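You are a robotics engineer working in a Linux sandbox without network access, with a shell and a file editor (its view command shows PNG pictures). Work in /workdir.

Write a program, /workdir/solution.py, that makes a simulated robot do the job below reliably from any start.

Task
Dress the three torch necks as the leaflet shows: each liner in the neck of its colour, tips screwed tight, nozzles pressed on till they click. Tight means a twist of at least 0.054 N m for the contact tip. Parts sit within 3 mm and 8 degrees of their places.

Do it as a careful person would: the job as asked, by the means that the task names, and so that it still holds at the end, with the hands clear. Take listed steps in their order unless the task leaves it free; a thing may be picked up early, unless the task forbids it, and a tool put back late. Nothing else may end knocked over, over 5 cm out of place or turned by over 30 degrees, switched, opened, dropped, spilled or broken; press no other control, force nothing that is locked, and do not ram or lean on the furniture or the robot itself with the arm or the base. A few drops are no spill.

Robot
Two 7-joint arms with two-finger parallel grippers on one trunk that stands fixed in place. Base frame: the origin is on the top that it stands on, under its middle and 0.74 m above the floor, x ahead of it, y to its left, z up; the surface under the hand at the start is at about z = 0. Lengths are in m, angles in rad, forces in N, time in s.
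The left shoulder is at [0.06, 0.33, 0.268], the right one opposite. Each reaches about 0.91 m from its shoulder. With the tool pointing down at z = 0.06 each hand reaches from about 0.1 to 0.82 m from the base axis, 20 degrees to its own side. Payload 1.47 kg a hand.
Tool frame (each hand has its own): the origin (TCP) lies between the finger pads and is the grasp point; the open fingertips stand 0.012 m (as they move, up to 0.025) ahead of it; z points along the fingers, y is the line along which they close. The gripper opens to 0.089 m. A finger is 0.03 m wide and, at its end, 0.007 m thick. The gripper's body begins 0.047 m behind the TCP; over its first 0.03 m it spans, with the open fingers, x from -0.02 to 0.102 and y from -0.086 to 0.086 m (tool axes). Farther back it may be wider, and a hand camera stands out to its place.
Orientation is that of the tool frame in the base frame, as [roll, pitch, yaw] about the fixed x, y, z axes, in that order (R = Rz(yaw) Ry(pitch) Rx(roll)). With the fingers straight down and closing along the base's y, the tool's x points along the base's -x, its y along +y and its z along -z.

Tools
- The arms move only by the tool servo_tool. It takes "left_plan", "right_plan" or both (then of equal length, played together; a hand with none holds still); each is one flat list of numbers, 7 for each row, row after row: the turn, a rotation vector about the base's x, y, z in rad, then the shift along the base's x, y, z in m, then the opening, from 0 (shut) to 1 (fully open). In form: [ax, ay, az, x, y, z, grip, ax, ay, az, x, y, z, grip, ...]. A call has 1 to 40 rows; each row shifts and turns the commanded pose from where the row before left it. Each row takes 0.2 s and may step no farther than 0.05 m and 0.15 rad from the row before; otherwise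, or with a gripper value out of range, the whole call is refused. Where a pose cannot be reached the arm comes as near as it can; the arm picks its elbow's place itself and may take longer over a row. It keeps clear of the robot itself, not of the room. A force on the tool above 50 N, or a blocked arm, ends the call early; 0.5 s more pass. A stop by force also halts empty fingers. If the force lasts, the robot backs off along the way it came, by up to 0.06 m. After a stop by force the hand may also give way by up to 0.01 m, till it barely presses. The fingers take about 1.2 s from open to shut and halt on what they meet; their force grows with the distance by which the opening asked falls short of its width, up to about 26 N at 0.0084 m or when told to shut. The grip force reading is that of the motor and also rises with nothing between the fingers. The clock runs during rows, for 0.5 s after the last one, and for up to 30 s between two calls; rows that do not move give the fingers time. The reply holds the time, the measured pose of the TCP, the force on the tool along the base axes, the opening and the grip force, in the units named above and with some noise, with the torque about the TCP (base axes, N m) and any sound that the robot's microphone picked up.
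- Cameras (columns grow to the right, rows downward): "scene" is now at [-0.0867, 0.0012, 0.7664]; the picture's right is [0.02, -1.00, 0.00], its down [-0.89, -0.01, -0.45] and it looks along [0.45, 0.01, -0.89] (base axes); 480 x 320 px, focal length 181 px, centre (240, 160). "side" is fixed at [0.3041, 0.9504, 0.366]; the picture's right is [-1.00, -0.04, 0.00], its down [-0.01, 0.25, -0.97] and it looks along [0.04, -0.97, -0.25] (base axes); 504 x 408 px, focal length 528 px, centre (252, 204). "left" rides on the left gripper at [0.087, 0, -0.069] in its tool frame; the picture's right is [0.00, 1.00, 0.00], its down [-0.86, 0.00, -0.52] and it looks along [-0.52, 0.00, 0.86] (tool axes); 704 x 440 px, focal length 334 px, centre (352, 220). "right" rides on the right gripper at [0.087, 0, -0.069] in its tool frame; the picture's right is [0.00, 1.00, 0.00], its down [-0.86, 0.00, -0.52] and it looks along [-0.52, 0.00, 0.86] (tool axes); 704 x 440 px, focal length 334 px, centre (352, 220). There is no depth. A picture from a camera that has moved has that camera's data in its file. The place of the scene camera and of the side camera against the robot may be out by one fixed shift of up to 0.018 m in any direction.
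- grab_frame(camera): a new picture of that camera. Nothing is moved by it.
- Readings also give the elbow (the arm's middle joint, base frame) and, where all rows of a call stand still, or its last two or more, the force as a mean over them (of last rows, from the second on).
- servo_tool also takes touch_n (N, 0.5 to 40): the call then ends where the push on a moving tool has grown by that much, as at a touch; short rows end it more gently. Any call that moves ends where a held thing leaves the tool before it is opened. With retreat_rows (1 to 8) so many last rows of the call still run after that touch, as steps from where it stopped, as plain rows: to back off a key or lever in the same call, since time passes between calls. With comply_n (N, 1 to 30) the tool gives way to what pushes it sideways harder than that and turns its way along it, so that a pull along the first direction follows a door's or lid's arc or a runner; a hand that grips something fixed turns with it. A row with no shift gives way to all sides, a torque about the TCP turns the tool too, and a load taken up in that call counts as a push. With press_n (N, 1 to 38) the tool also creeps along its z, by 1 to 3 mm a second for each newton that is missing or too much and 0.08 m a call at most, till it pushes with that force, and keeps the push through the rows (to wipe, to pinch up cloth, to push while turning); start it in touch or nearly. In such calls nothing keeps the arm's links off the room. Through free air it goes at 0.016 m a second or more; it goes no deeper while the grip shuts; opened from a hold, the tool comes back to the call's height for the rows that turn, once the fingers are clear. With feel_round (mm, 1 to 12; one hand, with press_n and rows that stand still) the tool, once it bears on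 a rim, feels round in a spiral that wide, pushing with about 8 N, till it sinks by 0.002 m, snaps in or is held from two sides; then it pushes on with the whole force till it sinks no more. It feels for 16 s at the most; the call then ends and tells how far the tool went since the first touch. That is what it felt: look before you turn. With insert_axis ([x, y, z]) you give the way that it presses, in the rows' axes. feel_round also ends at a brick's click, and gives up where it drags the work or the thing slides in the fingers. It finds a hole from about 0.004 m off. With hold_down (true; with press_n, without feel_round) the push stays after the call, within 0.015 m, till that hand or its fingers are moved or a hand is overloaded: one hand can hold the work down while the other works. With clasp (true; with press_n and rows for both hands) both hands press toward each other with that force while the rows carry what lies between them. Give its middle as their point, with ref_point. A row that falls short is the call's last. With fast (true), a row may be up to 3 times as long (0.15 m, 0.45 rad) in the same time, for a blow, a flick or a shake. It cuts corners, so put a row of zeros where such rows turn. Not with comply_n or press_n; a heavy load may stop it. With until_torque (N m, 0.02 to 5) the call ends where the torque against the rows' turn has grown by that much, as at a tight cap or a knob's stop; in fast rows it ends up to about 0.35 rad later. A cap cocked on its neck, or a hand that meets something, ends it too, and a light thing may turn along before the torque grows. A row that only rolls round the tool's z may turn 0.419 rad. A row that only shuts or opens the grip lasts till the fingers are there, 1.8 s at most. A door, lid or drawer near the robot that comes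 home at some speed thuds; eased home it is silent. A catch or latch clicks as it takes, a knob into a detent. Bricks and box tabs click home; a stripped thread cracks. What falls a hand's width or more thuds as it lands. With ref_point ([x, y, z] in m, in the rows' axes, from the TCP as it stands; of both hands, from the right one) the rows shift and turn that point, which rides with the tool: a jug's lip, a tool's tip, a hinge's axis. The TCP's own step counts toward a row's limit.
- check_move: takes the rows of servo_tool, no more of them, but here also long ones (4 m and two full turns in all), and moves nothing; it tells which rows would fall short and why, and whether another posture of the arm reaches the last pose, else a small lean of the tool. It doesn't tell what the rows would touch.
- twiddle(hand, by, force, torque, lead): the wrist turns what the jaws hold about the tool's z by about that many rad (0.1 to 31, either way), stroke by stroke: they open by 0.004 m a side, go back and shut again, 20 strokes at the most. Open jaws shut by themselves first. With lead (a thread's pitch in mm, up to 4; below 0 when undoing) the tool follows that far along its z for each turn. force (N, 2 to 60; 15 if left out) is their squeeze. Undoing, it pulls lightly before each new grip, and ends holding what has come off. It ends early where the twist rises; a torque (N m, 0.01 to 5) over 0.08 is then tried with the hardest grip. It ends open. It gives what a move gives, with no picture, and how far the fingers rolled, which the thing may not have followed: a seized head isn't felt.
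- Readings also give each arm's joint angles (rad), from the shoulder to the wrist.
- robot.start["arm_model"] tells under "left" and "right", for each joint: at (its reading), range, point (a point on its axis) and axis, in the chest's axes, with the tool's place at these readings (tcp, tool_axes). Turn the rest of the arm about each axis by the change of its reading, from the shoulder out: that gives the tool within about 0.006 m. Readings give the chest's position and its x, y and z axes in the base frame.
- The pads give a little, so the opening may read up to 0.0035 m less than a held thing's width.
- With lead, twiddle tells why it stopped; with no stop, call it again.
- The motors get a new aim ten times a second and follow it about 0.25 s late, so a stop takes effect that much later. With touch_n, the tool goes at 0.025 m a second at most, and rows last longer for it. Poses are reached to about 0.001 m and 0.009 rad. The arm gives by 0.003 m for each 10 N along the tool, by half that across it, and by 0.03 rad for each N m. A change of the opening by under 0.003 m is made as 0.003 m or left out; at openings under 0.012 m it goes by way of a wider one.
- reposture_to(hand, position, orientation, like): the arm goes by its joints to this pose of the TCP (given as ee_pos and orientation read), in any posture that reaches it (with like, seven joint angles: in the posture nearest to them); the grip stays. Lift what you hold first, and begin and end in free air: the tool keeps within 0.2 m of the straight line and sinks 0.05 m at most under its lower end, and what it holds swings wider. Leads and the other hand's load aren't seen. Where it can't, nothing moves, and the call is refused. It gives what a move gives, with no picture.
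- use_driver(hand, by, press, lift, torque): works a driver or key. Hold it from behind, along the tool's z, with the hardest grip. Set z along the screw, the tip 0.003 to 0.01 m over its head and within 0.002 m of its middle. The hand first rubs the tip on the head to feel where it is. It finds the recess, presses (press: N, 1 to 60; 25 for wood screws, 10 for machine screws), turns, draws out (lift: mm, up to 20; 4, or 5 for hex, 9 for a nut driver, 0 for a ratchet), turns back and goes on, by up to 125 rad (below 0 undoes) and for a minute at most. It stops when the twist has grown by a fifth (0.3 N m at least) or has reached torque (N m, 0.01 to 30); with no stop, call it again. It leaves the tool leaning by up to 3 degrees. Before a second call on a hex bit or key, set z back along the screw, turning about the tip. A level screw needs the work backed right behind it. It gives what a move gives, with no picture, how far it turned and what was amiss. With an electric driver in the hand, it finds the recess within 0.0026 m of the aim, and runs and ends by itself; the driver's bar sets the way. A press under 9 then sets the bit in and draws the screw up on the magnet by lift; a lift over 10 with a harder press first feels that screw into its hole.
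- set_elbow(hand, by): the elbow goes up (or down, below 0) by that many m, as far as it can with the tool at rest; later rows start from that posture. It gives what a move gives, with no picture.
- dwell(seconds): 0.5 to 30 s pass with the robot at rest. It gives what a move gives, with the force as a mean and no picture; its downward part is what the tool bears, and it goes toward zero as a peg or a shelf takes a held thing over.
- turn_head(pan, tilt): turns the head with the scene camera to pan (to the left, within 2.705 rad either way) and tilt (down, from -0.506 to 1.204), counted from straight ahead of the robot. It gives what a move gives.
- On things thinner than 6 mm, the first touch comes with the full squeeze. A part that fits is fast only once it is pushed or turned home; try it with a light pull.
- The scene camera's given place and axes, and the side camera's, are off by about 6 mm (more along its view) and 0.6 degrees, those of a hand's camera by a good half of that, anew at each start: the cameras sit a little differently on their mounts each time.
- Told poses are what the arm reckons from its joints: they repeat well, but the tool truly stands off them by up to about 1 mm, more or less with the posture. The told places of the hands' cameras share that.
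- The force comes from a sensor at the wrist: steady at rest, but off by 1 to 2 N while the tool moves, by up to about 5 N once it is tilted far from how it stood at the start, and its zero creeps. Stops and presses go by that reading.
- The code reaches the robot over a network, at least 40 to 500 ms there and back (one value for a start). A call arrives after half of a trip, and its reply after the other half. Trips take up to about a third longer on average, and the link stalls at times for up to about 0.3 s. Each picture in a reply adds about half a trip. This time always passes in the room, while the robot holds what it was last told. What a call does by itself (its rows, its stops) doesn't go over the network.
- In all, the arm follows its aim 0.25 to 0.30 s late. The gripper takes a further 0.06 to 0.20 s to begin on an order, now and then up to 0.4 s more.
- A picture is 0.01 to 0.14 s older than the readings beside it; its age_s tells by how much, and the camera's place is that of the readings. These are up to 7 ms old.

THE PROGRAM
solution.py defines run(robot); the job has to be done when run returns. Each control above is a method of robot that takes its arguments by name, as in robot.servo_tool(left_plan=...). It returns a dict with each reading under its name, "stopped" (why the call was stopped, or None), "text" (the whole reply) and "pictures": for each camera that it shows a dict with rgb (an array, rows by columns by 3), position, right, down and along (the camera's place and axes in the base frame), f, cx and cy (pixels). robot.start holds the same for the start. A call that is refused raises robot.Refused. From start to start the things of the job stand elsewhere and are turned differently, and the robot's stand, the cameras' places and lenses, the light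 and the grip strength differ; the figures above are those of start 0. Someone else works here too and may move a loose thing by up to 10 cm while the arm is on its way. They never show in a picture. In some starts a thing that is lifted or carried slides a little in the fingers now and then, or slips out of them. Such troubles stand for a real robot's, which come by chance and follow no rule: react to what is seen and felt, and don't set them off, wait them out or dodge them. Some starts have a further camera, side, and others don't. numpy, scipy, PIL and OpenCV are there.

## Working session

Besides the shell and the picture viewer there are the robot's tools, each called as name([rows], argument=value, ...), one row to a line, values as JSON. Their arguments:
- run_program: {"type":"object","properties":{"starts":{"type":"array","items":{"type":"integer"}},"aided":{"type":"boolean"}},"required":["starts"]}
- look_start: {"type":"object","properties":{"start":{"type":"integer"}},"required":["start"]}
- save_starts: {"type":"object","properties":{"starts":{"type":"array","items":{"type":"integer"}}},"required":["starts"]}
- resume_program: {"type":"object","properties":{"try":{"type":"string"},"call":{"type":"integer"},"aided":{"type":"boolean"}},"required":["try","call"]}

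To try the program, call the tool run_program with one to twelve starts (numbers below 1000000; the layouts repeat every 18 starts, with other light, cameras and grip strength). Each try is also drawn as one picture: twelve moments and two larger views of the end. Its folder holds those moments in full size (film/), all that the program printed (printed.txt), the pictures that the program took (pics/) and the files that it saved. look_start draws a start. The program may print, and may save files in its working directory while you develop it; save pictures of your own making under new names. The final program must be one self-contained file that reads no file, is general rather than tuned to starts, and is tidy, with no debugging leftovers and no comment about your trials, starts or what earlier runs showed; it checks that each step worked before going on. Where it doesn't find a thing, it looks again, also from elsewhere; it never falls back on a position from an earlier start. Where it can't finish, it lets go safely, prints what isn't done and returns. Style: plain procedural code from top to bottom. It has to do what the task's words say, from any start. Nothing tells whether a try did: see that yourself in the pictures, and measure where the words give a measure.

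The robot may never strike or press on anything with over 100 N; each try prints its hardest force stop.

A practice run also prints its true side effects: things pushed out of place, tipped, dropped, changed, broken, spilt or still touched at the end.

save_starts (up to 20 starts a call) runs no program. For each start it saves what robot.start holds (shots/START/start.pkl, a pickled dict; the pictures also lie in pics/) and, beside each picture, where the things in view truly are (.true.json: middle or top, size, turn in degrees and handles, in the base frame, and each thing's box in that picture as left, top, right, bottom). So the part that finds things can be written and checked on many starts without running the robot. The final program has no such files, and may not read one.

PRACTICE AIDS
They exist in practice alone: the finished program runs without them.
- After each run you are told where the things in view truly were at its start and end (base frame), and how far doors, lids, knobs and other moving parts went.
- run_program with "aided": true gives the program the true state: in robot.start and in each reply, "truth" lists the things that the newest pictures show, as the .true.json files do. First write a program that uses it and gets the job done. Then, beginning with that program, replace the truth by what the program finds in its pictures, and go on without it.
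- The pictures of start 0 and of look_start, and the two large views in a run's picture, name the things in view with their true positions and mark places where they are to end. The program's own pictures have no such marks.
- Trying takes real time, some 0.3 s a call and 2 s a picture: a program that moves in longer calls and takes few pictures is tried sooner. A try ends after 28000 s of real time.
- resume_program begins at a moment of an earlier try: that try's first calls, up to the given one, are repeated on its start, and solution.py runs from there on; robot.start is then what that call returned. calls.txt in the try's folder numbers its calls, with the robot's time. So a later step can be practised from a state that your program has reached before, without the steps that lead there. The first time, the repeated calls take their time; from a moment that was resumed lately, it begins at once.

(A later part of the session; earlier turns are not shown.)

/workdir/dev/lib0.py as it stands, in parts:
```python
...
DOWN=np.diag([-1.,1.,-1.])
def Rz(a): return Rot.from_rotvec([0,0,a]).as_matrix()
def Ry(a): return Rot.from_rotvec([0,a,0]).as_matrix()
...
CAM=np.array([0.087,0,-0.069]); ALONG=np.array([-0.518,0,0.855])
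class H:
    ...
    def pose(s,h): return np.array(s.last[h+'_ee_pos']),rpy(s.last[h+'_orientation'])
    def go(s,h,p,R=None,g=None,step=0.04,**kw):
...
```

View /workdir/v/m.png

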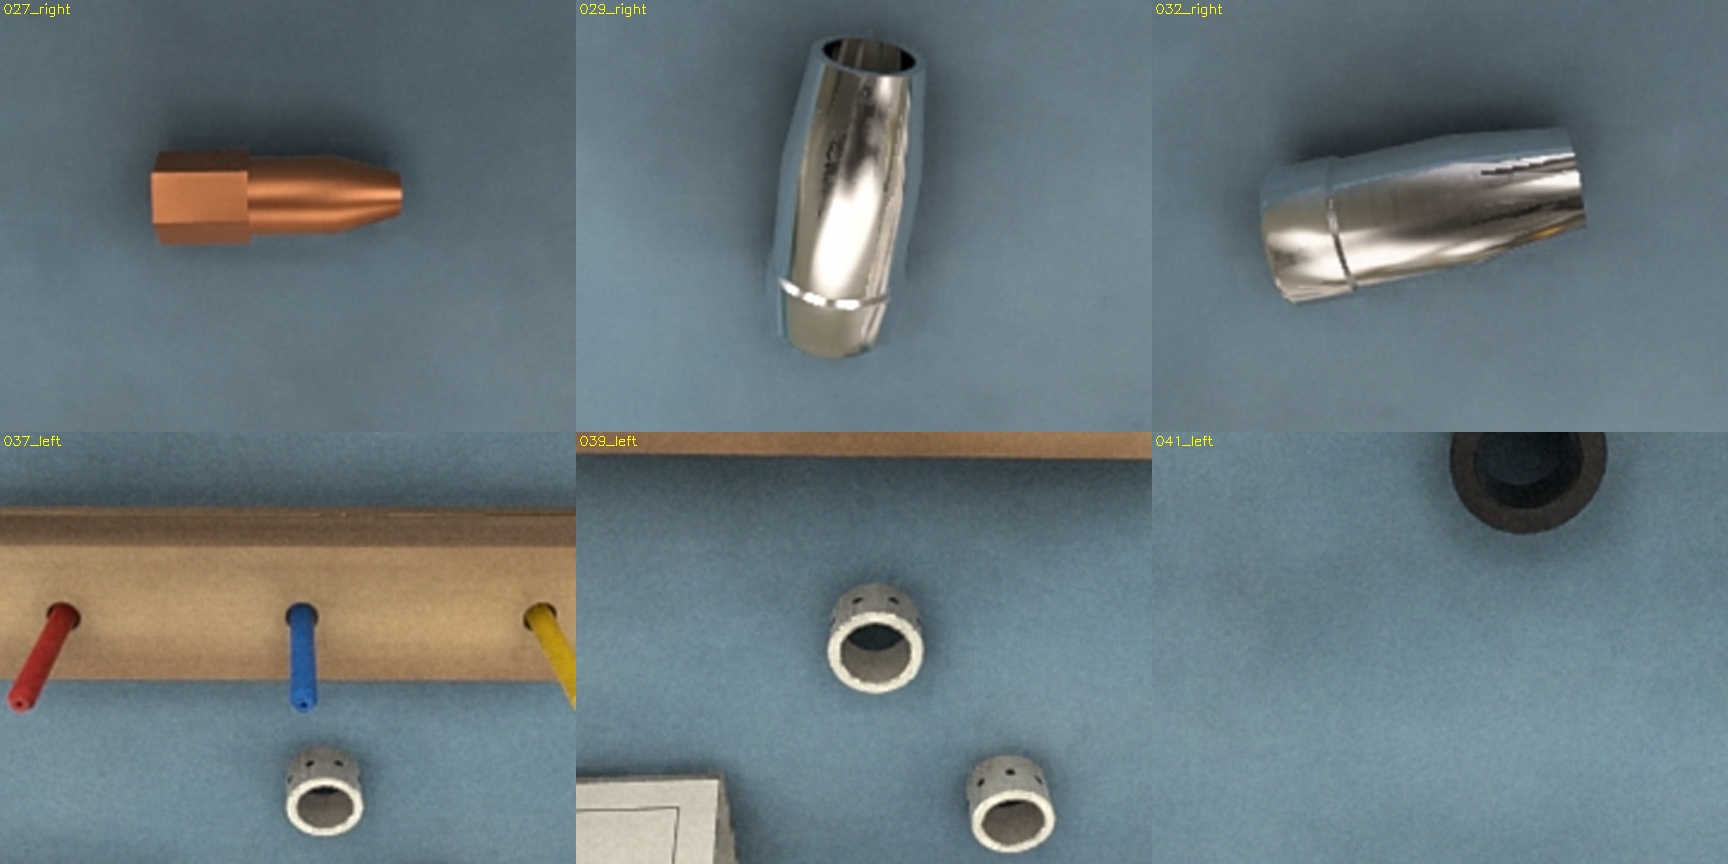

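View /workdir/v/m2.png

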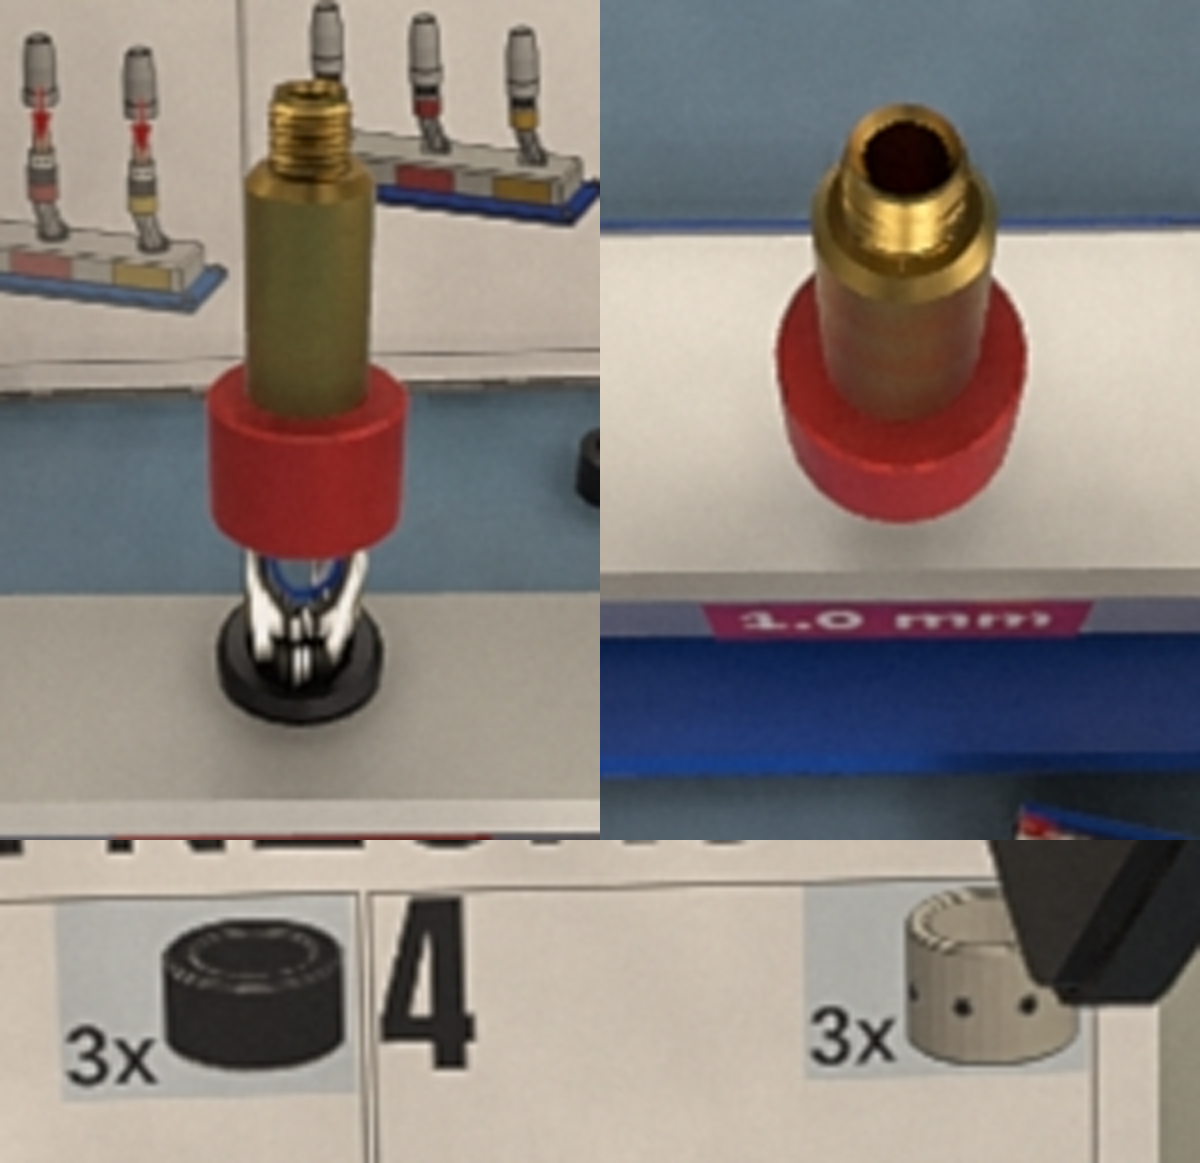

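```bash
cd /workdir; cat > dev/geo.py <<'E'
import json,numpy as np,cv2
def load(f):
    c=json.load(open(f[:-4]+'.json')); c['rgb']=cv2.imread(f)[:,:,::-1].copy(); return c
def ray(c,u,v):
    d=np.array(c['right'])*(u-c['cx'])/c['f']+np.array(c['down'])*(v-c['cy'])/c['f']+np.array(c['along']); return np.array(c['position']),d/np.linalg.norm(d)
def tri(rs):
    A=sum(np.eye(3)-np.outer(d,d) for o,d in rs); b=sum((np.eye(3)-np.outer(d,d))@o for o,d in rs)
    p=np.linalg.solve(A,b); return p,[np.linalg.norm(np.cross(p-o,d))*1000 for o,d in rs]
def proj(c,P):
    q=np.asarray(P)-np.array(c['position']); z=q@np.array(c['along'])
    return np.stack([c['cx']+c['f']*(q@np.array(c['right']))/z,c['cy']+c['f']*(q@np.array(c['down']))/z],-1)
def onz(c,u,v,z):
    o,d=ray(c,u,v); return o+d*(z-o[2])/d[2]
E
cat > dev/c.py <<'E'
from geo import *
P='../runs/002_start0/pics/'
C={k:load(P+'%03d_right.png'%k) for k in (14,16,21,23)}
def m(k,x,y):
    ox={14:0,16:915,21:0,23:915}[k]; oy={14:0,16:0,21:572,23:572}[k]
    return ray(C[k],704-(x-ox+.5)/1.3,440-(y-oy+.5)/1.3)
print('blue',tri([m(14,443,283),m(16,974,288),m(21,190,732),m(23,1128,951)]))
print('red',tri([m(14,843,283),m(16,1378,284),m(21,464,732),m(23,1375,950)]))
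print('yel',tri([m(16,1779,281),m(21,735,732),m(23,1621,950)]))
print('plate FL',tri([m(14,333,478),m(16,1055,484),m(21,129,1047),m(23,1154,947)]))
print('plate FR',tri([m(16,1694,476),m(21,790,1041),m(23,1594,946)]))
print('bar FL',tri([m(14,361,413),m(16,1072,431),m(21,173,964),m(23,1158,927)]))
print('bar BL',tri([m(14,376,307),m(16,1115,308),m(21,223,897),m(23,1162,835)]))
print('screw FL',tri([m(14,349,458),m(16,1071,462),m(21,152,1025)]))
print('boss red',tri([m(14,651,344),m(21,462,913),m(23,1373,873)]))
print('red liner',tri([m(14,181,241),m(21,76,841),m(23,981,793)]))
print('hole',tri([m(14,214,278),m(21,98,890),m(23,1029,800)]))
print('block corner',tri([m(14,253,310),m(21,131,907),m(23,1069,828)]))
print('diff',tri([m(14,433,186),m(16,1213,190),m(21,324,845)]))
print('ring',tri([m(14,725,189),m(16,1503,192),m(21,568,848),m(23,1501,690)]))
E
cd dev; python3 c.py
```

```text
blue (array([0.33642489, 0.1353037 , 0.12716649]), [np.float64(1.9583607925827622), np.float64(0.776579163634995), np.float64(1.0691311697176478), np.float64(1.3462409646068936)])
red (array([0.33671902, 0.04843588, 0.1271238 ]), [np.float64(1.7156189301836693), np.float64(0.07197841201559), np.float64(1.1714954923748315), np.float64(0.8898443097818831)])
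yel (array([ 0.33763209, -0.03840079,  0.12650093]), [np.float64(0.7914536483707573), np.float64(0.9062171104742821), np.float64(0.1737775772982086)])
plate FL (array([0.31231518, 0.18589259, 0.00540547]), [np.float64(1.7372088228284197), np.float64(0.7821087933134236), np.float64(1.1087413492517793), np.float64(2.896639002066786)])
plate FR (array([ 0.31463567, -0.08883459,  0.00495117]), [np.float64(0.6346144414933341), np.float64(1.5602419143121813), np.float64(1.8498323415650182)])
bar FL (array([0.33029501, 0.16937407, 0.03335226]), [np.float64(2.766806769005494), np.float64(3.2882874286066848), np.float64(1.300821454101598), np.float64(2.9904695576157456)])
bar BL (array([0.38239922, 0.17011219, 0.0307994 ]), [np.float64(2.0507085603029243), np.float64(1.2583109758775608), np.float64(1.9735446397239866), np.float64(1.5036535958389616)])
screw FL (array([0.31944257, 0.17783179, 0.01027918]), [np.float64(0.8478207944715174), np.float64(0.8674934700213107), np.float64(0.6033353584666108)])
boss red (array([0.36099514, 0.04886764, 0.03658709]), [np.float64(0.9621913898318721), np.float64(0.5191326161933538), np.float64(1.0028082308958544)])
red liner (array([0.40385592, 0.25511285, 0.05218823]), [np.float64(1.4427309268550488), np.float64(0.8722716458925731), np.float64(1.6522063622887917)])
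hole (array([0.40413975, 0.25597226, 0.02013883]), [np.float64(1.522905719476033), np.float64(0.8565915574544278), np.float64(1.068357718646061)])
block corner (array([0.38754239, 0.23047518, 0.01975604]), [np.float64(0.7567784670126758), np.float64(2.6776364019467604), np.float64(2.4155812606065346)])
diff (array([0.47483442, 0.14635631, 0.01171583]), [np.float64(1.6012238317384189), np.float64(0.669811002226625), np.float64(1.3802740488485918)])
ring (array([ 0.47377095, -0.03049144,  0.01030028]), [np.float64(2.4762821256974967), np.float64(0.3929708997103735), np.float64(1.5710935291848036), np.float64(1.3006059552019624)])
```

View /workdir/runs/002_start0/film.png

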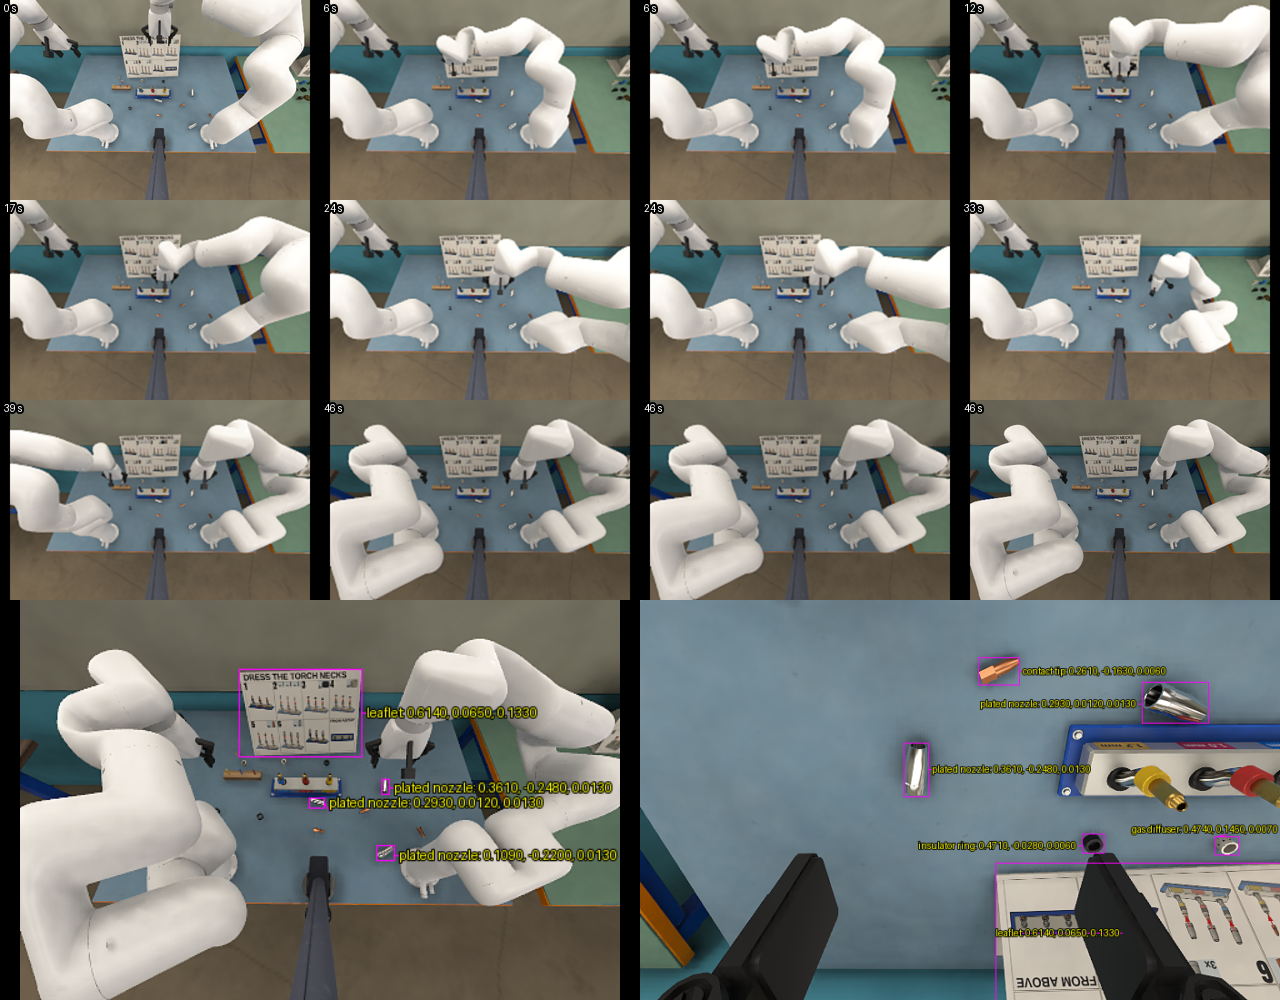

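```bash
cd /workdir; cat dev/lib0.py > solution.py; cat >> solution.py <<'E'
def run(robot):
    h=H(robot)
    T=robot.start['truth']
    lf=[t for t in T if t['name']=='leaflet'][0]['centre']
    pt=np.array([lf[0]-0.17,lf[1],0.06])
    log=[]
    def snap(hand):
        r=robot.grab_frame(camera=hand); log.append((hand,{k:v for k,v in h.last.items() if k!='pictures'},r['pictures'][hand]))
    for hand,sg in (('right',-1),('left',1)):
        other='left' if sg<0 else 'right'
        h.go(other,[0.3,-sg*0.5,0.35],DOWN)
        h.go(hand,[0.33,lf[1],0.3],DOWN)
        for d,yaw,pitch in ((0.3,0,0),(0.3,0.6,0),(0.3,1.2,0.2),(0.3,-0.6,-0.2),(0.3,-1.2,0.1),(0.3,0,-0.5),(0.32,0,0.35)):
            yaw=yaw+sg*0.3
            R=Rz(yaw)@Ry(pitch)@DOWN
            h.go(hand,pt-R@(ALONG*d+CAM),R); snap(hand)
        for dy,dx in ((0.12,0),(-0.12,0),(0,-0.1)):
            h.go(hand,[lf[0]-0.24+dx,lf[1]+dy,0.2],DOWN); snap(hand)
        h.go(hand,[0.33,sg*0.35,0.2],DOWN)
        h.go(hand,[0.3,sg*0.5,0.08],DOWN)
        for g in (1,0.6,0.3,0.0):
            h.go(hand,h.pose(hand)[0],None,g); snap(hand); print(h.last[hand+'_grip_width'],h.last[hand+'_gripper_force'])
        h.go(hand,[0.3,sg*0.5,0.35],DOWN,1)
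    pickle.dump(log,open('log.pkl','wb'))
    r=robot.check_move(right_plan=[0,0,0,-0.15,0.17,-0.3,1]); print(r)
    r=robot.check_move(right_plan=[0,0,0,0.0,0.05,-0.1,1]); print(r)
E
```

```text
(no output)
```

run_program(starts=[0,3], aided=true)

```text
start 0: the program ran to its end; ended at 80 s after 68 calls; force stops 0; side effects: none; picture: runs/003_start0/film.png
truly, at the start (base frame, m): blue wire liner middle [0.405, 0.3, 0.029], turned -90.0 degrees; insulator ring middle [0.471, -0.028, 0.006], turned 171.0 degrees; gas diffuser middle [0.512, 0.34, 0.007], turned 4.0 degrees; red wire liner middle [0.405, 0.25, 0.029], turned -90.0 degrees; insulator ring middle [0.235, 0.213, 0.006], turned 19.0 degrees; gas diffuser middle [0.465, 0.307, 0.007], turned 158.0 degrees; yellow wire liner middle [0.405, 0.35, 0.029], turned -90.0 degrees; insulator ring middle [0.254, 0.375, 0.006], turned 44.0 degrees; gas diffuser middle [0.474, 0.145, 0.007], turned 175.0 degrees; contact tip middle [0.183, 0.0, 0.006], turned -104.0 degrees; plated nozzle middle [0.361, -0.248, 0.013], turned 172.0 degrees; contact tip middle [0.261, -0.163, 0.006], turned 114.0 degrees; plated nozzle middle [0.109, -0.22, 0.013], turned -59.0 degrees; contact tip middle [0.18, -0.356, 0.006], turned -160.0 degrees; plated nozzle middle [0.293, 0.012, 0.013], turned 71.0 degrees; leaflet middle [0.614, 0.065, 0.133], turned -87.0 degrees
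truly, at the end (base frame, m): blue wire liner middle [0.405, 0.3, 0.029], turned -90.0 degrees; insulator ring middle [0.471, -0.028, 0.006], turned 171.0 degrees; gas diffuser middle [0.512, 0.34, 0.007], turned 4.0 degrees; red wire liner middle [0.405, 0.25, 0.029], turned -90.0 degrees; insulator ring middle [0.235, 0.213, 0.006], turned 19.0 degrees; gas diffuser middle [0.465, 0.307, 0.007], turned 158.0 degrees; yellow wire liner middle [0.405, 0.35, 0.029], turned -90.0 degrees; insulator ring middle [0.254, 0.375, 0.006], turned 44.0 degrees; gas diffuser middle [0.474, 0.145, 0.007], turned 175.0 degrees; contact tip middle [0.183, 0.0, 0.006], turned -104.0 degrees; plated nozzle middle [0.361, -0.248, 0.013], turned 172.0 degrees; contact tip middle [0.261, -0.163, 0.006], turned 114.0 degrees; plated nozzle middle [0.109, -0.22, 0.013], turned -59.0 degrees; contact tip middle [0.18, -0.356, 0.006], turned -160.0 degrees; plated nozzle middle [0.293, 0.012, 0.013], turned 71.0 degrees
12, 0.014, 0.037], 'yaw': -160.0, 'tilt': 91, 'foot_top_z': [0.0, 0.013]}, {'name': 'plated nozzle', 'centre': [0.293, 0.012, 0.013], 'size': [0.026, 0.026, 0.054], 'yaw': 71.0, 'tilt': 90, 'foot_top_z': [0.0, 0.026]}], 'pictures': {}}
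{'stopped': None, 'text': 'every row is in reach', 'every row is in reach': '', 'truth': [{'name': 'blue wire liner', 'centre': [0.405, 0.3, 0.029], 'size': [0.005, 0.005, 0.05], 'yaw': -90.0, 'tilt': 0, 'foot_top_z': [0.004, 0.054]}, {'name': 'insulator ring', 'centre': [0.471, -0.028, 0.006], 'size': [0.023, 0.023, 0.012], 'yaw': 171.0, 'tilt': 0, 'foot_top_z': [0.0, 0.012]}, {'name': 'gas diffuser', 'centre': [0.512, 0.34, 0.007], 'size': [0.02, 0.02, 0.014], 'yaw': 4.0, 'tilt': 0, 'foot_top_z': [0.0, 0.014]}, {'name': 'red wire liner', 'centre': [0.405, 0.25, 0.029], 'size': [0.005, 0.005, 0.05], 'yaw': -90.0, 'tilt': 0, 'foot_top_z': [0.004, 0.054]}, {'name': 'insulator ring', 'centre': [0.235, 0.213, 0.006], 'size': [0.023, 0.023, 0.012], 'yaw': 19.0, 'tilt': 0, 'foot_top_z': [0.0, 0.012]}, {'name': 'gas diffuser', 'centre': [0.465, 0.307, 0.007], 'size': [0.02, 0.02, 0.014], 'yaw': 158.0, 'tilt': 0, 'foot_top_z': [0.0, 0.014]}, {'name': 'yellow wire liner', 'centre': [0.405, 0.35, 0.029], 'size': [0.005, 0.005, 0.05], 'yaw': -90.0, 'tilt': 0, 'foot_top_z': [0.004, 0.054]}, {'name': 'insulator ring', 'centre': [0.254, 0.375, 0.006], 'size': [0.023, 0.023, 0.012], 'yaw': 44.0, 'tilt': 0, 'foot_top_z': [0.0, 0.012]}, {'name': 'gas diffuser', 'centre': [0.474, 0.145, 0.007], 'size': [0.02, 0.02, 0.014], 'yaw': 175.0, 'tilt': 0, 'foot_top_z': [0.0, 0.014]}, {'name': 'contact tip', 'centre': [0.183, 0.0, 0.006], 'size': [0.012, 0.014, 0.037], 'yaw': -104.0, 'tilt': 91, 'foot_top_z': [0.0, 0.013]}, {'name': 'plated nozzle', 'centre': [0.361, -0.248, 0.013], 'size': [0.026, 0.026, 0.054], 'yaw': 172.0, 'tilt': 90, 'foot_top_z': [0.0, 0.026]}, {'name': 'contact tip', 'centre': [0.261, -0.163, 0.006], 'size': [0.012, 0.014, 0.037], 'yaw': 114.0, 'tilt': 91, 'foot_top_z': [0.0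, 0.013]}, {'name': 'plated nozzle', 'centre': [0.109, -0.22, 0.013], 'size': [0.026, 0.026, 0.054], 'yaw': -59.0, 'tilt': 90, 'foot_top_z': [0.0, 0.026]}, {'name': 'contact tip', 'centre': [0.18, -0.356, 0.006], 'size': [0.012, 0.014, 0.037], 'yaw': -160.0, 'tilt': 91, 'foot_top_z': [0.0, 0.013]}, {'name': 'plated nozzle', 'centre': [0.293, 0.012, 0.013], 'size': [0.026, 0.026, 0.054], 'yaw': 71.0, 'tilt': 90, 'foot_top_z': [0.0, 0.026]}], 'pictures': {}}

start 3: the program ran to its end; ended at 103 s after 68 calls; force stops 0; side effects: none; picture: runs/003_start3/film.png
truly, at the start (base frame, m): blue wire liner middle [0.405, 0.2, 0.029], turned -90.0 degrees; insulator ring middle [0.341, 0.164, 0.006], turned -113.0 degrees; gas diffuser middle [0.152, 0.36, 0.007], turned 75.0 degrees; red wire liner middle [0.405, 0.15, 0.029], turned -90.0 degrees; insulator ring middle [0.222, -0.077, 0.006], turned 162.0 degrees; gas diffuser middle [0.195, 0.007, 0.007], turned -133.0 degrees; yellow wire liner middle [0.405, 0.25, 0.029], turned -90.0 degrees; insulator ring middle [0.348, 0.299, 0.006], turned 113.0 degrees; gas diffuser middle [0.172, 0.305, 0.007], turned 117.0 degrees; contact tip middle [0.439, 0.028, 0.006], turned 2.0 degrees; plated nozzle middle [0.106, -0.158, 0.013], turned 6.0 degrees; contact tip middle [0.214, -0.293, 0.006], turned -45.0 degrees; plated nozzle middle [0.457, -0.128, 0.013], turned 109.0 degrees; contact tip middle [0.242, -0.16, 0.006], turned -170.0 degrees; plated nozzle middle [0.426, -0.245, 0.013], turned -23.0 degrees; leaflet middle [0.622, -0.075, 0.133], turned -81.0 degrees
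truly, at the end (base frame, m): blue wire liner middle [0.405, 0.2, 0.029], turned -90.0 degrees; insulator ring middle [0.341, 0.164, 0.006], turned -113.0 degrees; gas diffuser middle [0.152, 0.36, 0.007], turned 75.0 degrees; red wire liner middle [0.405, 0.15, 0.029], turned -90.0 degrees; insulator ring middle [0.222, -0.077, 0.006], turned 162.0 degrees; gas diffuser middle [0.195, 0.007, 0.007], turned -133.0 degrees; yellow wire liner middle [0.405, 0.25, 0.029], turned -90.0 degrees; insulator ring middle [0.348, 0.299, 0.006], turned 113.0 degrees; gas diffuser middle [0.172, 0.305, 0.007], turned 117.0 degrees; contact tip middle [0.439, 0.028, 0.006], turned 2.0 degrees; plated nozzle middle [0.106, -0.158, 0.013], turned 6.0 degrees; contact tip middle [0.214, -0.293, 0.006], turned -45.0 degrees; plated nozzle middle [0.457, -0.128, 0.013], turned 109.0 degrees; contact tip middle [0.242, -0.16, 0.006], turned -170.0 degrees; plated nozzle middle [0.426, -0.245, 0.013], turned -23.0 degrees
14, 0.037], 'yaw': -170.0, 'tilt': 91, 'foot_top_z': [0.0, 0.013]}, {'name': 'plated nozzle', 'centre': [0.426, -0.245, 0.013], 'size': [0.026, 0.026, 0.054], 'yaw': -23.0, 'tilt': 90, 'foot_top_z': [0.0, 0.026]}], 'pictures': {}}
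{'stopped': None, 'text': 'every row is in reach', 'every row is in reach': '', 'truth': [{'name': 'blue wire liner', 'centre': [0.405, 0.2, 0.029], 'size': [0.005, 0.005, 0.05], 'yaw': -90.0, 'tilt': 0, 'foot_top_z': [0.004, 0.054]}, {'name': 'insulator ring', 'centre': [0.341, 0.164, 0.006], 'size': [0.023, 0.023, 0.012], 'yaw': -113.0, 'tilt': 0, 'foot_top_z': [0.0, 0.012]}, {'name': 'gas diffuser', 'centre': [0.152, 0.36, 0.007], 'size': [0.02, 0.02, 0.014], 'yaw': 75.0, 'tilt': 0, 'foot_top_z': [0.0, 0.014]}, {'name': 'red wire liner', 'centre': [0.405, 0.15, 0.029], 'size': [0.005, 0.005, 0.05], 'yaw': -90.0, 'tilt': 0, 'foot_top_z': [0.004, 0.054]}, {'name': 'insulator ring', 'centre': [0.222, -0.077, 0.006], 'size': [0.023, 0.023, 0.012], 'yaw': 162.0, 'tilt': 0, 'foot_top_z': [0.0, 0.012]}, {'name': 'gas diffuser', 'centre': [0.195, 0.007, 0.007], 'size': [0.02, 0.02, 0.014], 'yaw': -133.0, 'tilt': 0, 'foot_top_z': [0.0, 0.014]}, {'name': 'yellow wire liner', 'centre': [0.405, 0.25, 0.029], 'size': [0.005, 0.005, 0.05], 'yaw': -90.0, 'tilt': 0, 'foot_top_z': [0.004, 0.054]}, {'name': 'insulator ring', 'centre': [0.348, 0.299, 0.006], 'size': [0.023, 0.023, 0.012], 'yaw': 113.0, 'tilt': 0, 'foot_top_z': [0.0, 0.012]}, {'name': 'gas diffuser', 'centre': [0.172, 0.305, 0.007], 'size': [0.02, 0.02, 0.014], 'yaw': 117.0, 'tilt': 0, 'foot_top_z': [0.0, 0.014]}, {'name': 'contact tip', 'centre': [0.439, 0.028, 0.006], 'size': [0.012, 0.014, 0.037], 'yaw': 2.0, 'tilt': 91, 'foot_top_z': [0.0, 0.013]}, {'name': 'plated nozzle', 'centre': [0.106, -0.158, 0.013], 'size': [0.026, 0.026, 0.054], 'yaw': 6.0, 'tilt': 90, 'foot_top_z': [0.0, 0.026]}, {'name': 'contact tip', 'centre': [0.214, -0.293, 0.006], 'size': [0.012, 0.014, 0.037], 'yaw': -45.0, 'tilt': 91, 'foot_top_z':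 [0.0, 0.013]}, {'name': 'plated nozzle', 'centre': [0.457, -0.128, 0.013], 'size': [0.026, 0.026, 0.054], 'yaw': 109.0, 'tilt': 90, 'foot_top_z': [0.0, 0.026]}, {'name': 'contact tip', 'centre': [0.242, -0.16, 0.006], 'size': [0.012, 0.014, 0.037], 'yaw': -170.0, 'tilt': 91, 'foot_top_z': [0.0, 0.013]}, {'name': 'plated nozzle', 'centre': [0.426, -0.245, 0.013], 'size': [0.026, 0.026, 0.054], 'yaw': -23.0, 'tilt': 90, 'foot_top_z': [0.0, 0.026]}], 'pictures': {}}
```

```bash
cd /workdir; ls runs/*
```

```text
runs/002_start0:
calls.txt
film
film.png
pics
printed.txt
solution.py

runs/003_start0:
calls.txt
film
film.png
log.pkl
pics
printed.txt
solution.py

runs/003_start3:
calls.txt
film
film.png
log.pkl
pics
printed.txt
solution.py
```

```bash
cd /workdir; cut -c1-330 runs/003_start3/printed.txt | tail -38 | head -37| cut -c1-250; cat > dev/ba.py <<'E'
import pickle,sys,numpy as np,cv2
from scipy.optimize import least_squares
from scipy.spatial.transform import Rotation as Rot
def axes(c):
    R=np.array([c['right'],c['down'],c['along']]).T
    U,_,V=np.linalg.svd(R); return U@V
def rays(c,uv,p):
    # p: dt(3) mm, dr(3) mrad, df, k1, dcx, dcy,k2
    R=axes(c); o=np.array(c['position'])+R@p[:3]*1e-3; R=R@Rot.from_rotvec(p[3:6]*1e-3).as_matrix()
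    x=(uv+0.5-[c['cx']+p[8],c['cy']+p[9]])/(c['f']*(1+p[6]*.01))
    r2=(x**2).sum(1,keepdims=True); x=x*(1+p[7]*.01*r2+p[10]*.01*r2*r2)
    d=np.c_[x,np.ones(len(x))]@R.T
    return o,d/np.linalg.norm(d,axis=1,keepdims=True)
def run(f,hand):
    L=[(r,c) for h,r,c in pickle.load(open(f,'rb')) if h==hand][:10]
    sift=cv2.SIFT_create(contrastThreshold=0.02,enable_precise_upscale=True)
    F=[]
    for r,c in L:
        g=cv2.cvtColor(c['rgb'],cv2.COLOR_RGB2GRAY); m=np.full(g.shape,255,np.uint8); m[270:,:250]=0; m[270:,460:]=0
        k,d=sift.detectAndCompute(g,m); F.append((np.array([q.pt for q in k]),d))
    M=[]; p0=np.zeros(11)
    def res(i,j,a,b,p):
        o1,d1=rays(L[i][1],a,p[i]);o2,d2=rays(L[j][1],b,p[j])
        t=o2-o1; t/=np.linalg.norm(t)
        e=np.cross(d1,d2)@t
        return 334*e/np.sqrt((np.cross(t,d1)**2).sum(1)+(np.cross(t,d2)**2).sum(1))
    for i in range(len(L)):
        for j in range(i):
            m=cv2.BFMatcher().knnMatch(F[i][1],F[j][1],k=2); m=[a for a,b in m if a.distance<0.7*b.distance]
            a=F[i][0][[q.queryIdx for q in m]]; b=F[j][0][[q.trainIdx for q in m]]
            ok=abs(res(i,j,a,b,[p0]*10))<8
            if ok.sum()>10: M.append((i,j,a[ok],b[ok]))
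    print(f,hand,'matches',sum(len(m[2]) for m in M))
    for free,perview in (([0,1,2,3,4,5],0),([0,1,2,3,4,5,6],0),([0,1,2,3,4,5,6,7],0),([0,1,2,3,4,5,6,7],1),(list(range(10)),1),(list(range(11)),1)):
        def ps(x):
            p=np.zeros((10,11)); p[:,free]=x[:len(free)]
            if perview: p[:,:6]+=x[len(free):].reshape(10,6)
            return p
        def fun(x):
            p=ps(x); r=np.concatenate([res(*m,p) for m in M]); 
            r=r/0.25; r=np.sign(r)*np.sqrt(np.log1p(r*r))
            return np.r_[r,x[len(free):]/np.tile([.3,.3,.3,1,1,1],10)] if perview else r
        s=least_squares(fun,np.zeros(len(free)+60*perview),max_nfev=40)
        p=ps(s.x); r=np.concatenate([res(*m,p) for m in M])
        print(perview,np.round(s.x[:len(free)],2),'med',round(np.median(abs(r)),3),'cost',round(s.cost), np.round(s.x[len(free):].reshape(10,6).std(0),2) if perview else '')
np.set_printoptions(suppress=True,linewidth=200)
for f in sys.argv[1:]:
    for h in('right','left'): run(f,h)
E
time python3 dev/ba.py runs/003_start0/log.pkl runs/003_start3/log.pkl
```

```text
right t 29.6 err [-0.1 -0.4  0.4] [-0.001 -0.003  0.001] None []
right t 31.8 err [-0.1  0.4 -0.8] [-0.007 -0.003 -0.002] None []
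right t 34.8 err [ 0.2 -0.2 -0.1] [0.009 0.005 0.002] None []
right t 36.9 err [0. 0. 0.] [0.    0.    0.004] None []
right t 38.0 err [0.3 0.  0.2] [-0.002 -0.     0.   ] None []
0.0887 0.1
right t 40.3 err [0. 0. 0.] [0. 0. 0.] None []
0.0528 0.0
right t 42.6 err [ 0.   0.  -0.1] [0. 0. 0.] None []
0.0268 0.1
right t 44.8 err [0.  0.1 0. ] [0. 0. 0.] None []
0.0 19.2
right t 47.7 err [0.7 0.4 0.6] [-0.004  0.002 -0.007] None []
right t 48.8 err [-0.4 -0.4 -0.6] [-0.004  0.002  0.002] None []
left t 52.9 err [ 0.8 -0.3  0.1] [ 0.004 -0.    -0.   ] None []
left t 55.1 err [-1.5  0.4  0.3] [-0.003 -0.004 -0.001] None []
left t 57.7 err [ 0.4 -0.1 -0.1] [-0.003 -0.006  0.004] None []
left t 60.2 err [-0.2  0.1  0.1] [ 0.001  0.005 -0.004] None []
left t 64.7 err [-0.8  0.2 -0.2] [-0.002  0.005 -0.004] None []
left t 68.5 err [ 0.6 -0.6 -0.4] [0.005 0.002 0.001] None []
left t 71.8 err [17.6 13.8 10.3] [ 0.031  0.098 -0.192] None []
left t 74.5 err [-0.1 -0.5  1.2] [ 0.001 -0.003  0.001] None []
left t 77.0 err [ 0.4  1.  -0.6] [-0.004  0.004  0.004] None []
left t 81.2 err [ 0.1 -0.3  0.2] [ 0.009 -0.005  0.004] None []
left t 84.2 err [ 0.8  0.5 -0.1] [-0.004  0.004  0.001] None []
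left t 87.9 err [-0.3 -0.2 -0.7] [-0.008  0.002 -0.004] None []
left t 89.9 err [ 0.5 -0.5 -0.7] [ 0.002 -0.003 -0.002] None []
left t 91.1 err [ 0.1 -0.1  0.3] [ 0.004 -0.002  0.   ] None []
0.0887 0.0
left t 93.3 err [ 0.   0.  -0.1] [0. 0. 0.] None []
0.0528 0.0
left t 95.7 err [0. 0. 0.] [0. 0. 0.] None []
0.0268 0.1
left t 97.8 err [0. 0. 0.] [0. 0. 0.] None []
0.0 19.3
left t 101.5 err [-0.4  0.8  0.4] [0.001 0.    0.001] None []
{'stopped': None, 'text': "right hand would fall short: row 1 (row 1: the arm would meet the robot's body; short by 0.154 m and 0.0 rad; no clear posture reaches the last pose from here)", 'right hand would fall short': "row 1 (row 1: the arm would m
runs/003_start0/log.pkl right matches 1946
0 [ 2.64  3.76  5.05  5.28 -8.09  3.65] med 0.229 cost 1477 
0 [ 2.66  3.72  4.66  5.05 -8.13  3.67  0.13] med 0.23 cost 1477 
0 [ 2.71  3.69  4.21  4.95 -8.24  3.66  0.19 -0.27] med 0.232 cost 1474 
1 [ 1.63  2.96  6.15  4.02 -5.18  4.08 -0.15 -0.1 ] med 0.169 cost 1356 [0.09 0.32 0.15 0.79 0.57 0.53]
1 [ 1.28  3.27  5.8   3.47 -6.13  3.87 -0.05 -0.09 -0.67  0.41] med 0.169 cost 1354 [0.09 0.32 0.13 0.78 0.59 0.55]
1 [ 1.28  3.27  5.79  3.46 -6.13  3.87 -0.05 -0.09 -0.67  0.42  0.01] med 0.17 cost 1354 [0.09 0.32 0.13 0.78 0.59 0.55]
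runs/003_start0/log.pkl left matches 3047
0 [-3.09  4.61 -2.23  7.89  2.03 -3.53] med 0.236 cost 2100 
0 [-3.14  4.57 -3.68  7.67  2.06 -3.42  0.56] med 0.234 cost 2088 
0 [-3.16  4.56 -4.12  7.75  2.12 -3.52  0.59 -0.4 ] med 0.227 cost 2085 
1 [-3.19  2.74 -1.97  4.55  1.82  0.05  0.29 -0.07] med 0.16 cost 1884 [0.2  0.12 0.13 0.82 0.39 0.38]
1 [-3.51  3.15 -2.24  3.47  2.02  0.14  0.4  -0.08 -0.1   0.67] med 0.159 cost 1883 [0.2  0.13 0.12 0.77 0.38 0.36]
1 [-3.52  3.16 -2.23  3.48  2.02  0.14  0.39 -0.07 -0.11  0.67 -0.01] med 0.159 cost 1883 [0.2  0.13 0.12 0.77 0.38 0.36]
runs/003_start3/log.pkl right matches 1896
0 [-1.56 -4.39 -0.21  3.02 -4.98  3.38] med 0.212 cost 1309 
0 [-1.55 -4.46 -0.78  2.72 -4.96  3.38  0.19] med 0.212 cost 1308 
0 [-1.53 -4.47 -0.86  2.66 -5.01  3.39  0.19 -0.07] med 0.211 cost 1308 
1 [-1.87 -4.05 -4.5   2.97 -3.54 -0.56  1.08 -0.56] med 0.165 cost 1226 [0.14 0.21 0.18 0.7  0.34 0.53]
1 [-1.85 -3.74 -4.72  1.65 -3.03 -0.46  1.19 -0.55  0.24  0.82] med 0.166 cost 1225 [0.14 0.21 0.18 0.71 0.35 0.59]
1 [-1.84 -3.73 -4.73  1.56 -2.99 -0.43  1.19 -0.64  0.26  0.87  0.1 ] med 0.166 cost 1225 [0.14 0.22 0.18 0.71 0.35 0.58]
runs/003_start3/log.pkl left matches 1883
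0 [ 1.85 -1.39 -0.97  4.52 -1.53 -8.27] med 0.317 cost 1477 
0 [ 1.9  -1.34 -0.67  4.73 -1.68 -8.27 -0.1 ] med 0.317 cost 1477 
0 [ 1.94 -1.28 -0.32  4.95 -1.77 -8.23 -0.16  0.13] med 0.314 cost 1477 
1 [ 2.54 -0.84 -4.36  3.63 -2.28 -7.92  0.65 -0.45] med 0.139 cost 1100 [0.11 0.15 0.33 1.   0.45 0.71]
1 [ 2.98 -0.68 -4.36  3.29 -2.19 -8.27  0.66 -0.43  0.43  0.3 ] med 0.14 cost 1100 [0.12 0.17 0.33 1.05 0.49 0.78]
1 [ 2.98 -0.69 -4.39  2.76 -2.31 -8.22  0.64 -0.75  0.38  0.49  0.39] med 0.14 cost 1099 [0.13 0.17 0.32 1.05 0.49 0.77]/workdir/dev/ba.py:24: RuntimeWarning: invalid value encountered in divide
  t=o2-o1; t/=np.linalg.norm(t)

real	2m17.597s
user	2m58.156s
sys	0m0.397s
```

```bash
cd /workdir; python3 - <<'E'
import pickle,cv2,numpy as np
L=[(r,c) for h,r,c in pickle.load(open('runs/003_start0/log.pkl','rb')) if h=='right'][10:]
ims=[cv2.resize((255*(c['rgb'][230:,:,::-1]/255.)**0.5).astype(np.uint8),None,fx=1.3,fy=1.3,interpolation=cv2.INTER_CUBIC) for r,c in L]
a=np.vstack([np.hstack(ims[:2]),np.hstack(ims[2:])])
b=cv2.resize((255*(L[0][1]['rgb'][260:,20:260,::-1]/255.)**0.45).astype(np.uint8),(915,686),interpolation=cv2.INTER_CUBIC)
c=cv2.resize((255*(L[2][1]['rgb'][260:,240:480,::-1]/255.)**0.45).astype(np.uint8),(915,686),interpolation=cv2.INTER_CUBIC)
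cv2.imwrite('v/m.png',np.vstack([a,np.hstack([b,c])]))
E
tail -2 runs/003_start3/printed.txt | cut -c1-600 | head -1
```

```text
{'stopped': None, 'text': "right hand would fall short: row 1 (row 1: the arm would meet the robot's body; short by 0.154 m and 0.0 rad; no clear posture reaches the last pose from here)", 'right hand would fall short': "row 1 (row 1: the arm would meet the robot's body; short by 0.154 m and 0.0 rad; no clear posture reaches the last pose from here)", 'truth': [{'name': 'blue wire liner', 'centre': [0.405, 0.2, 0.029], 'size': [0.005, 0.005, 0.05], 'yaw': -90.0, 'tilt': 0, 'foot_top_z': [0.004, 0.054]}, {'name': 'insulator ring', 'centre': [0.341, 0.164, 0.006], 'size': [0.023, 0.023, 0.012], 
```

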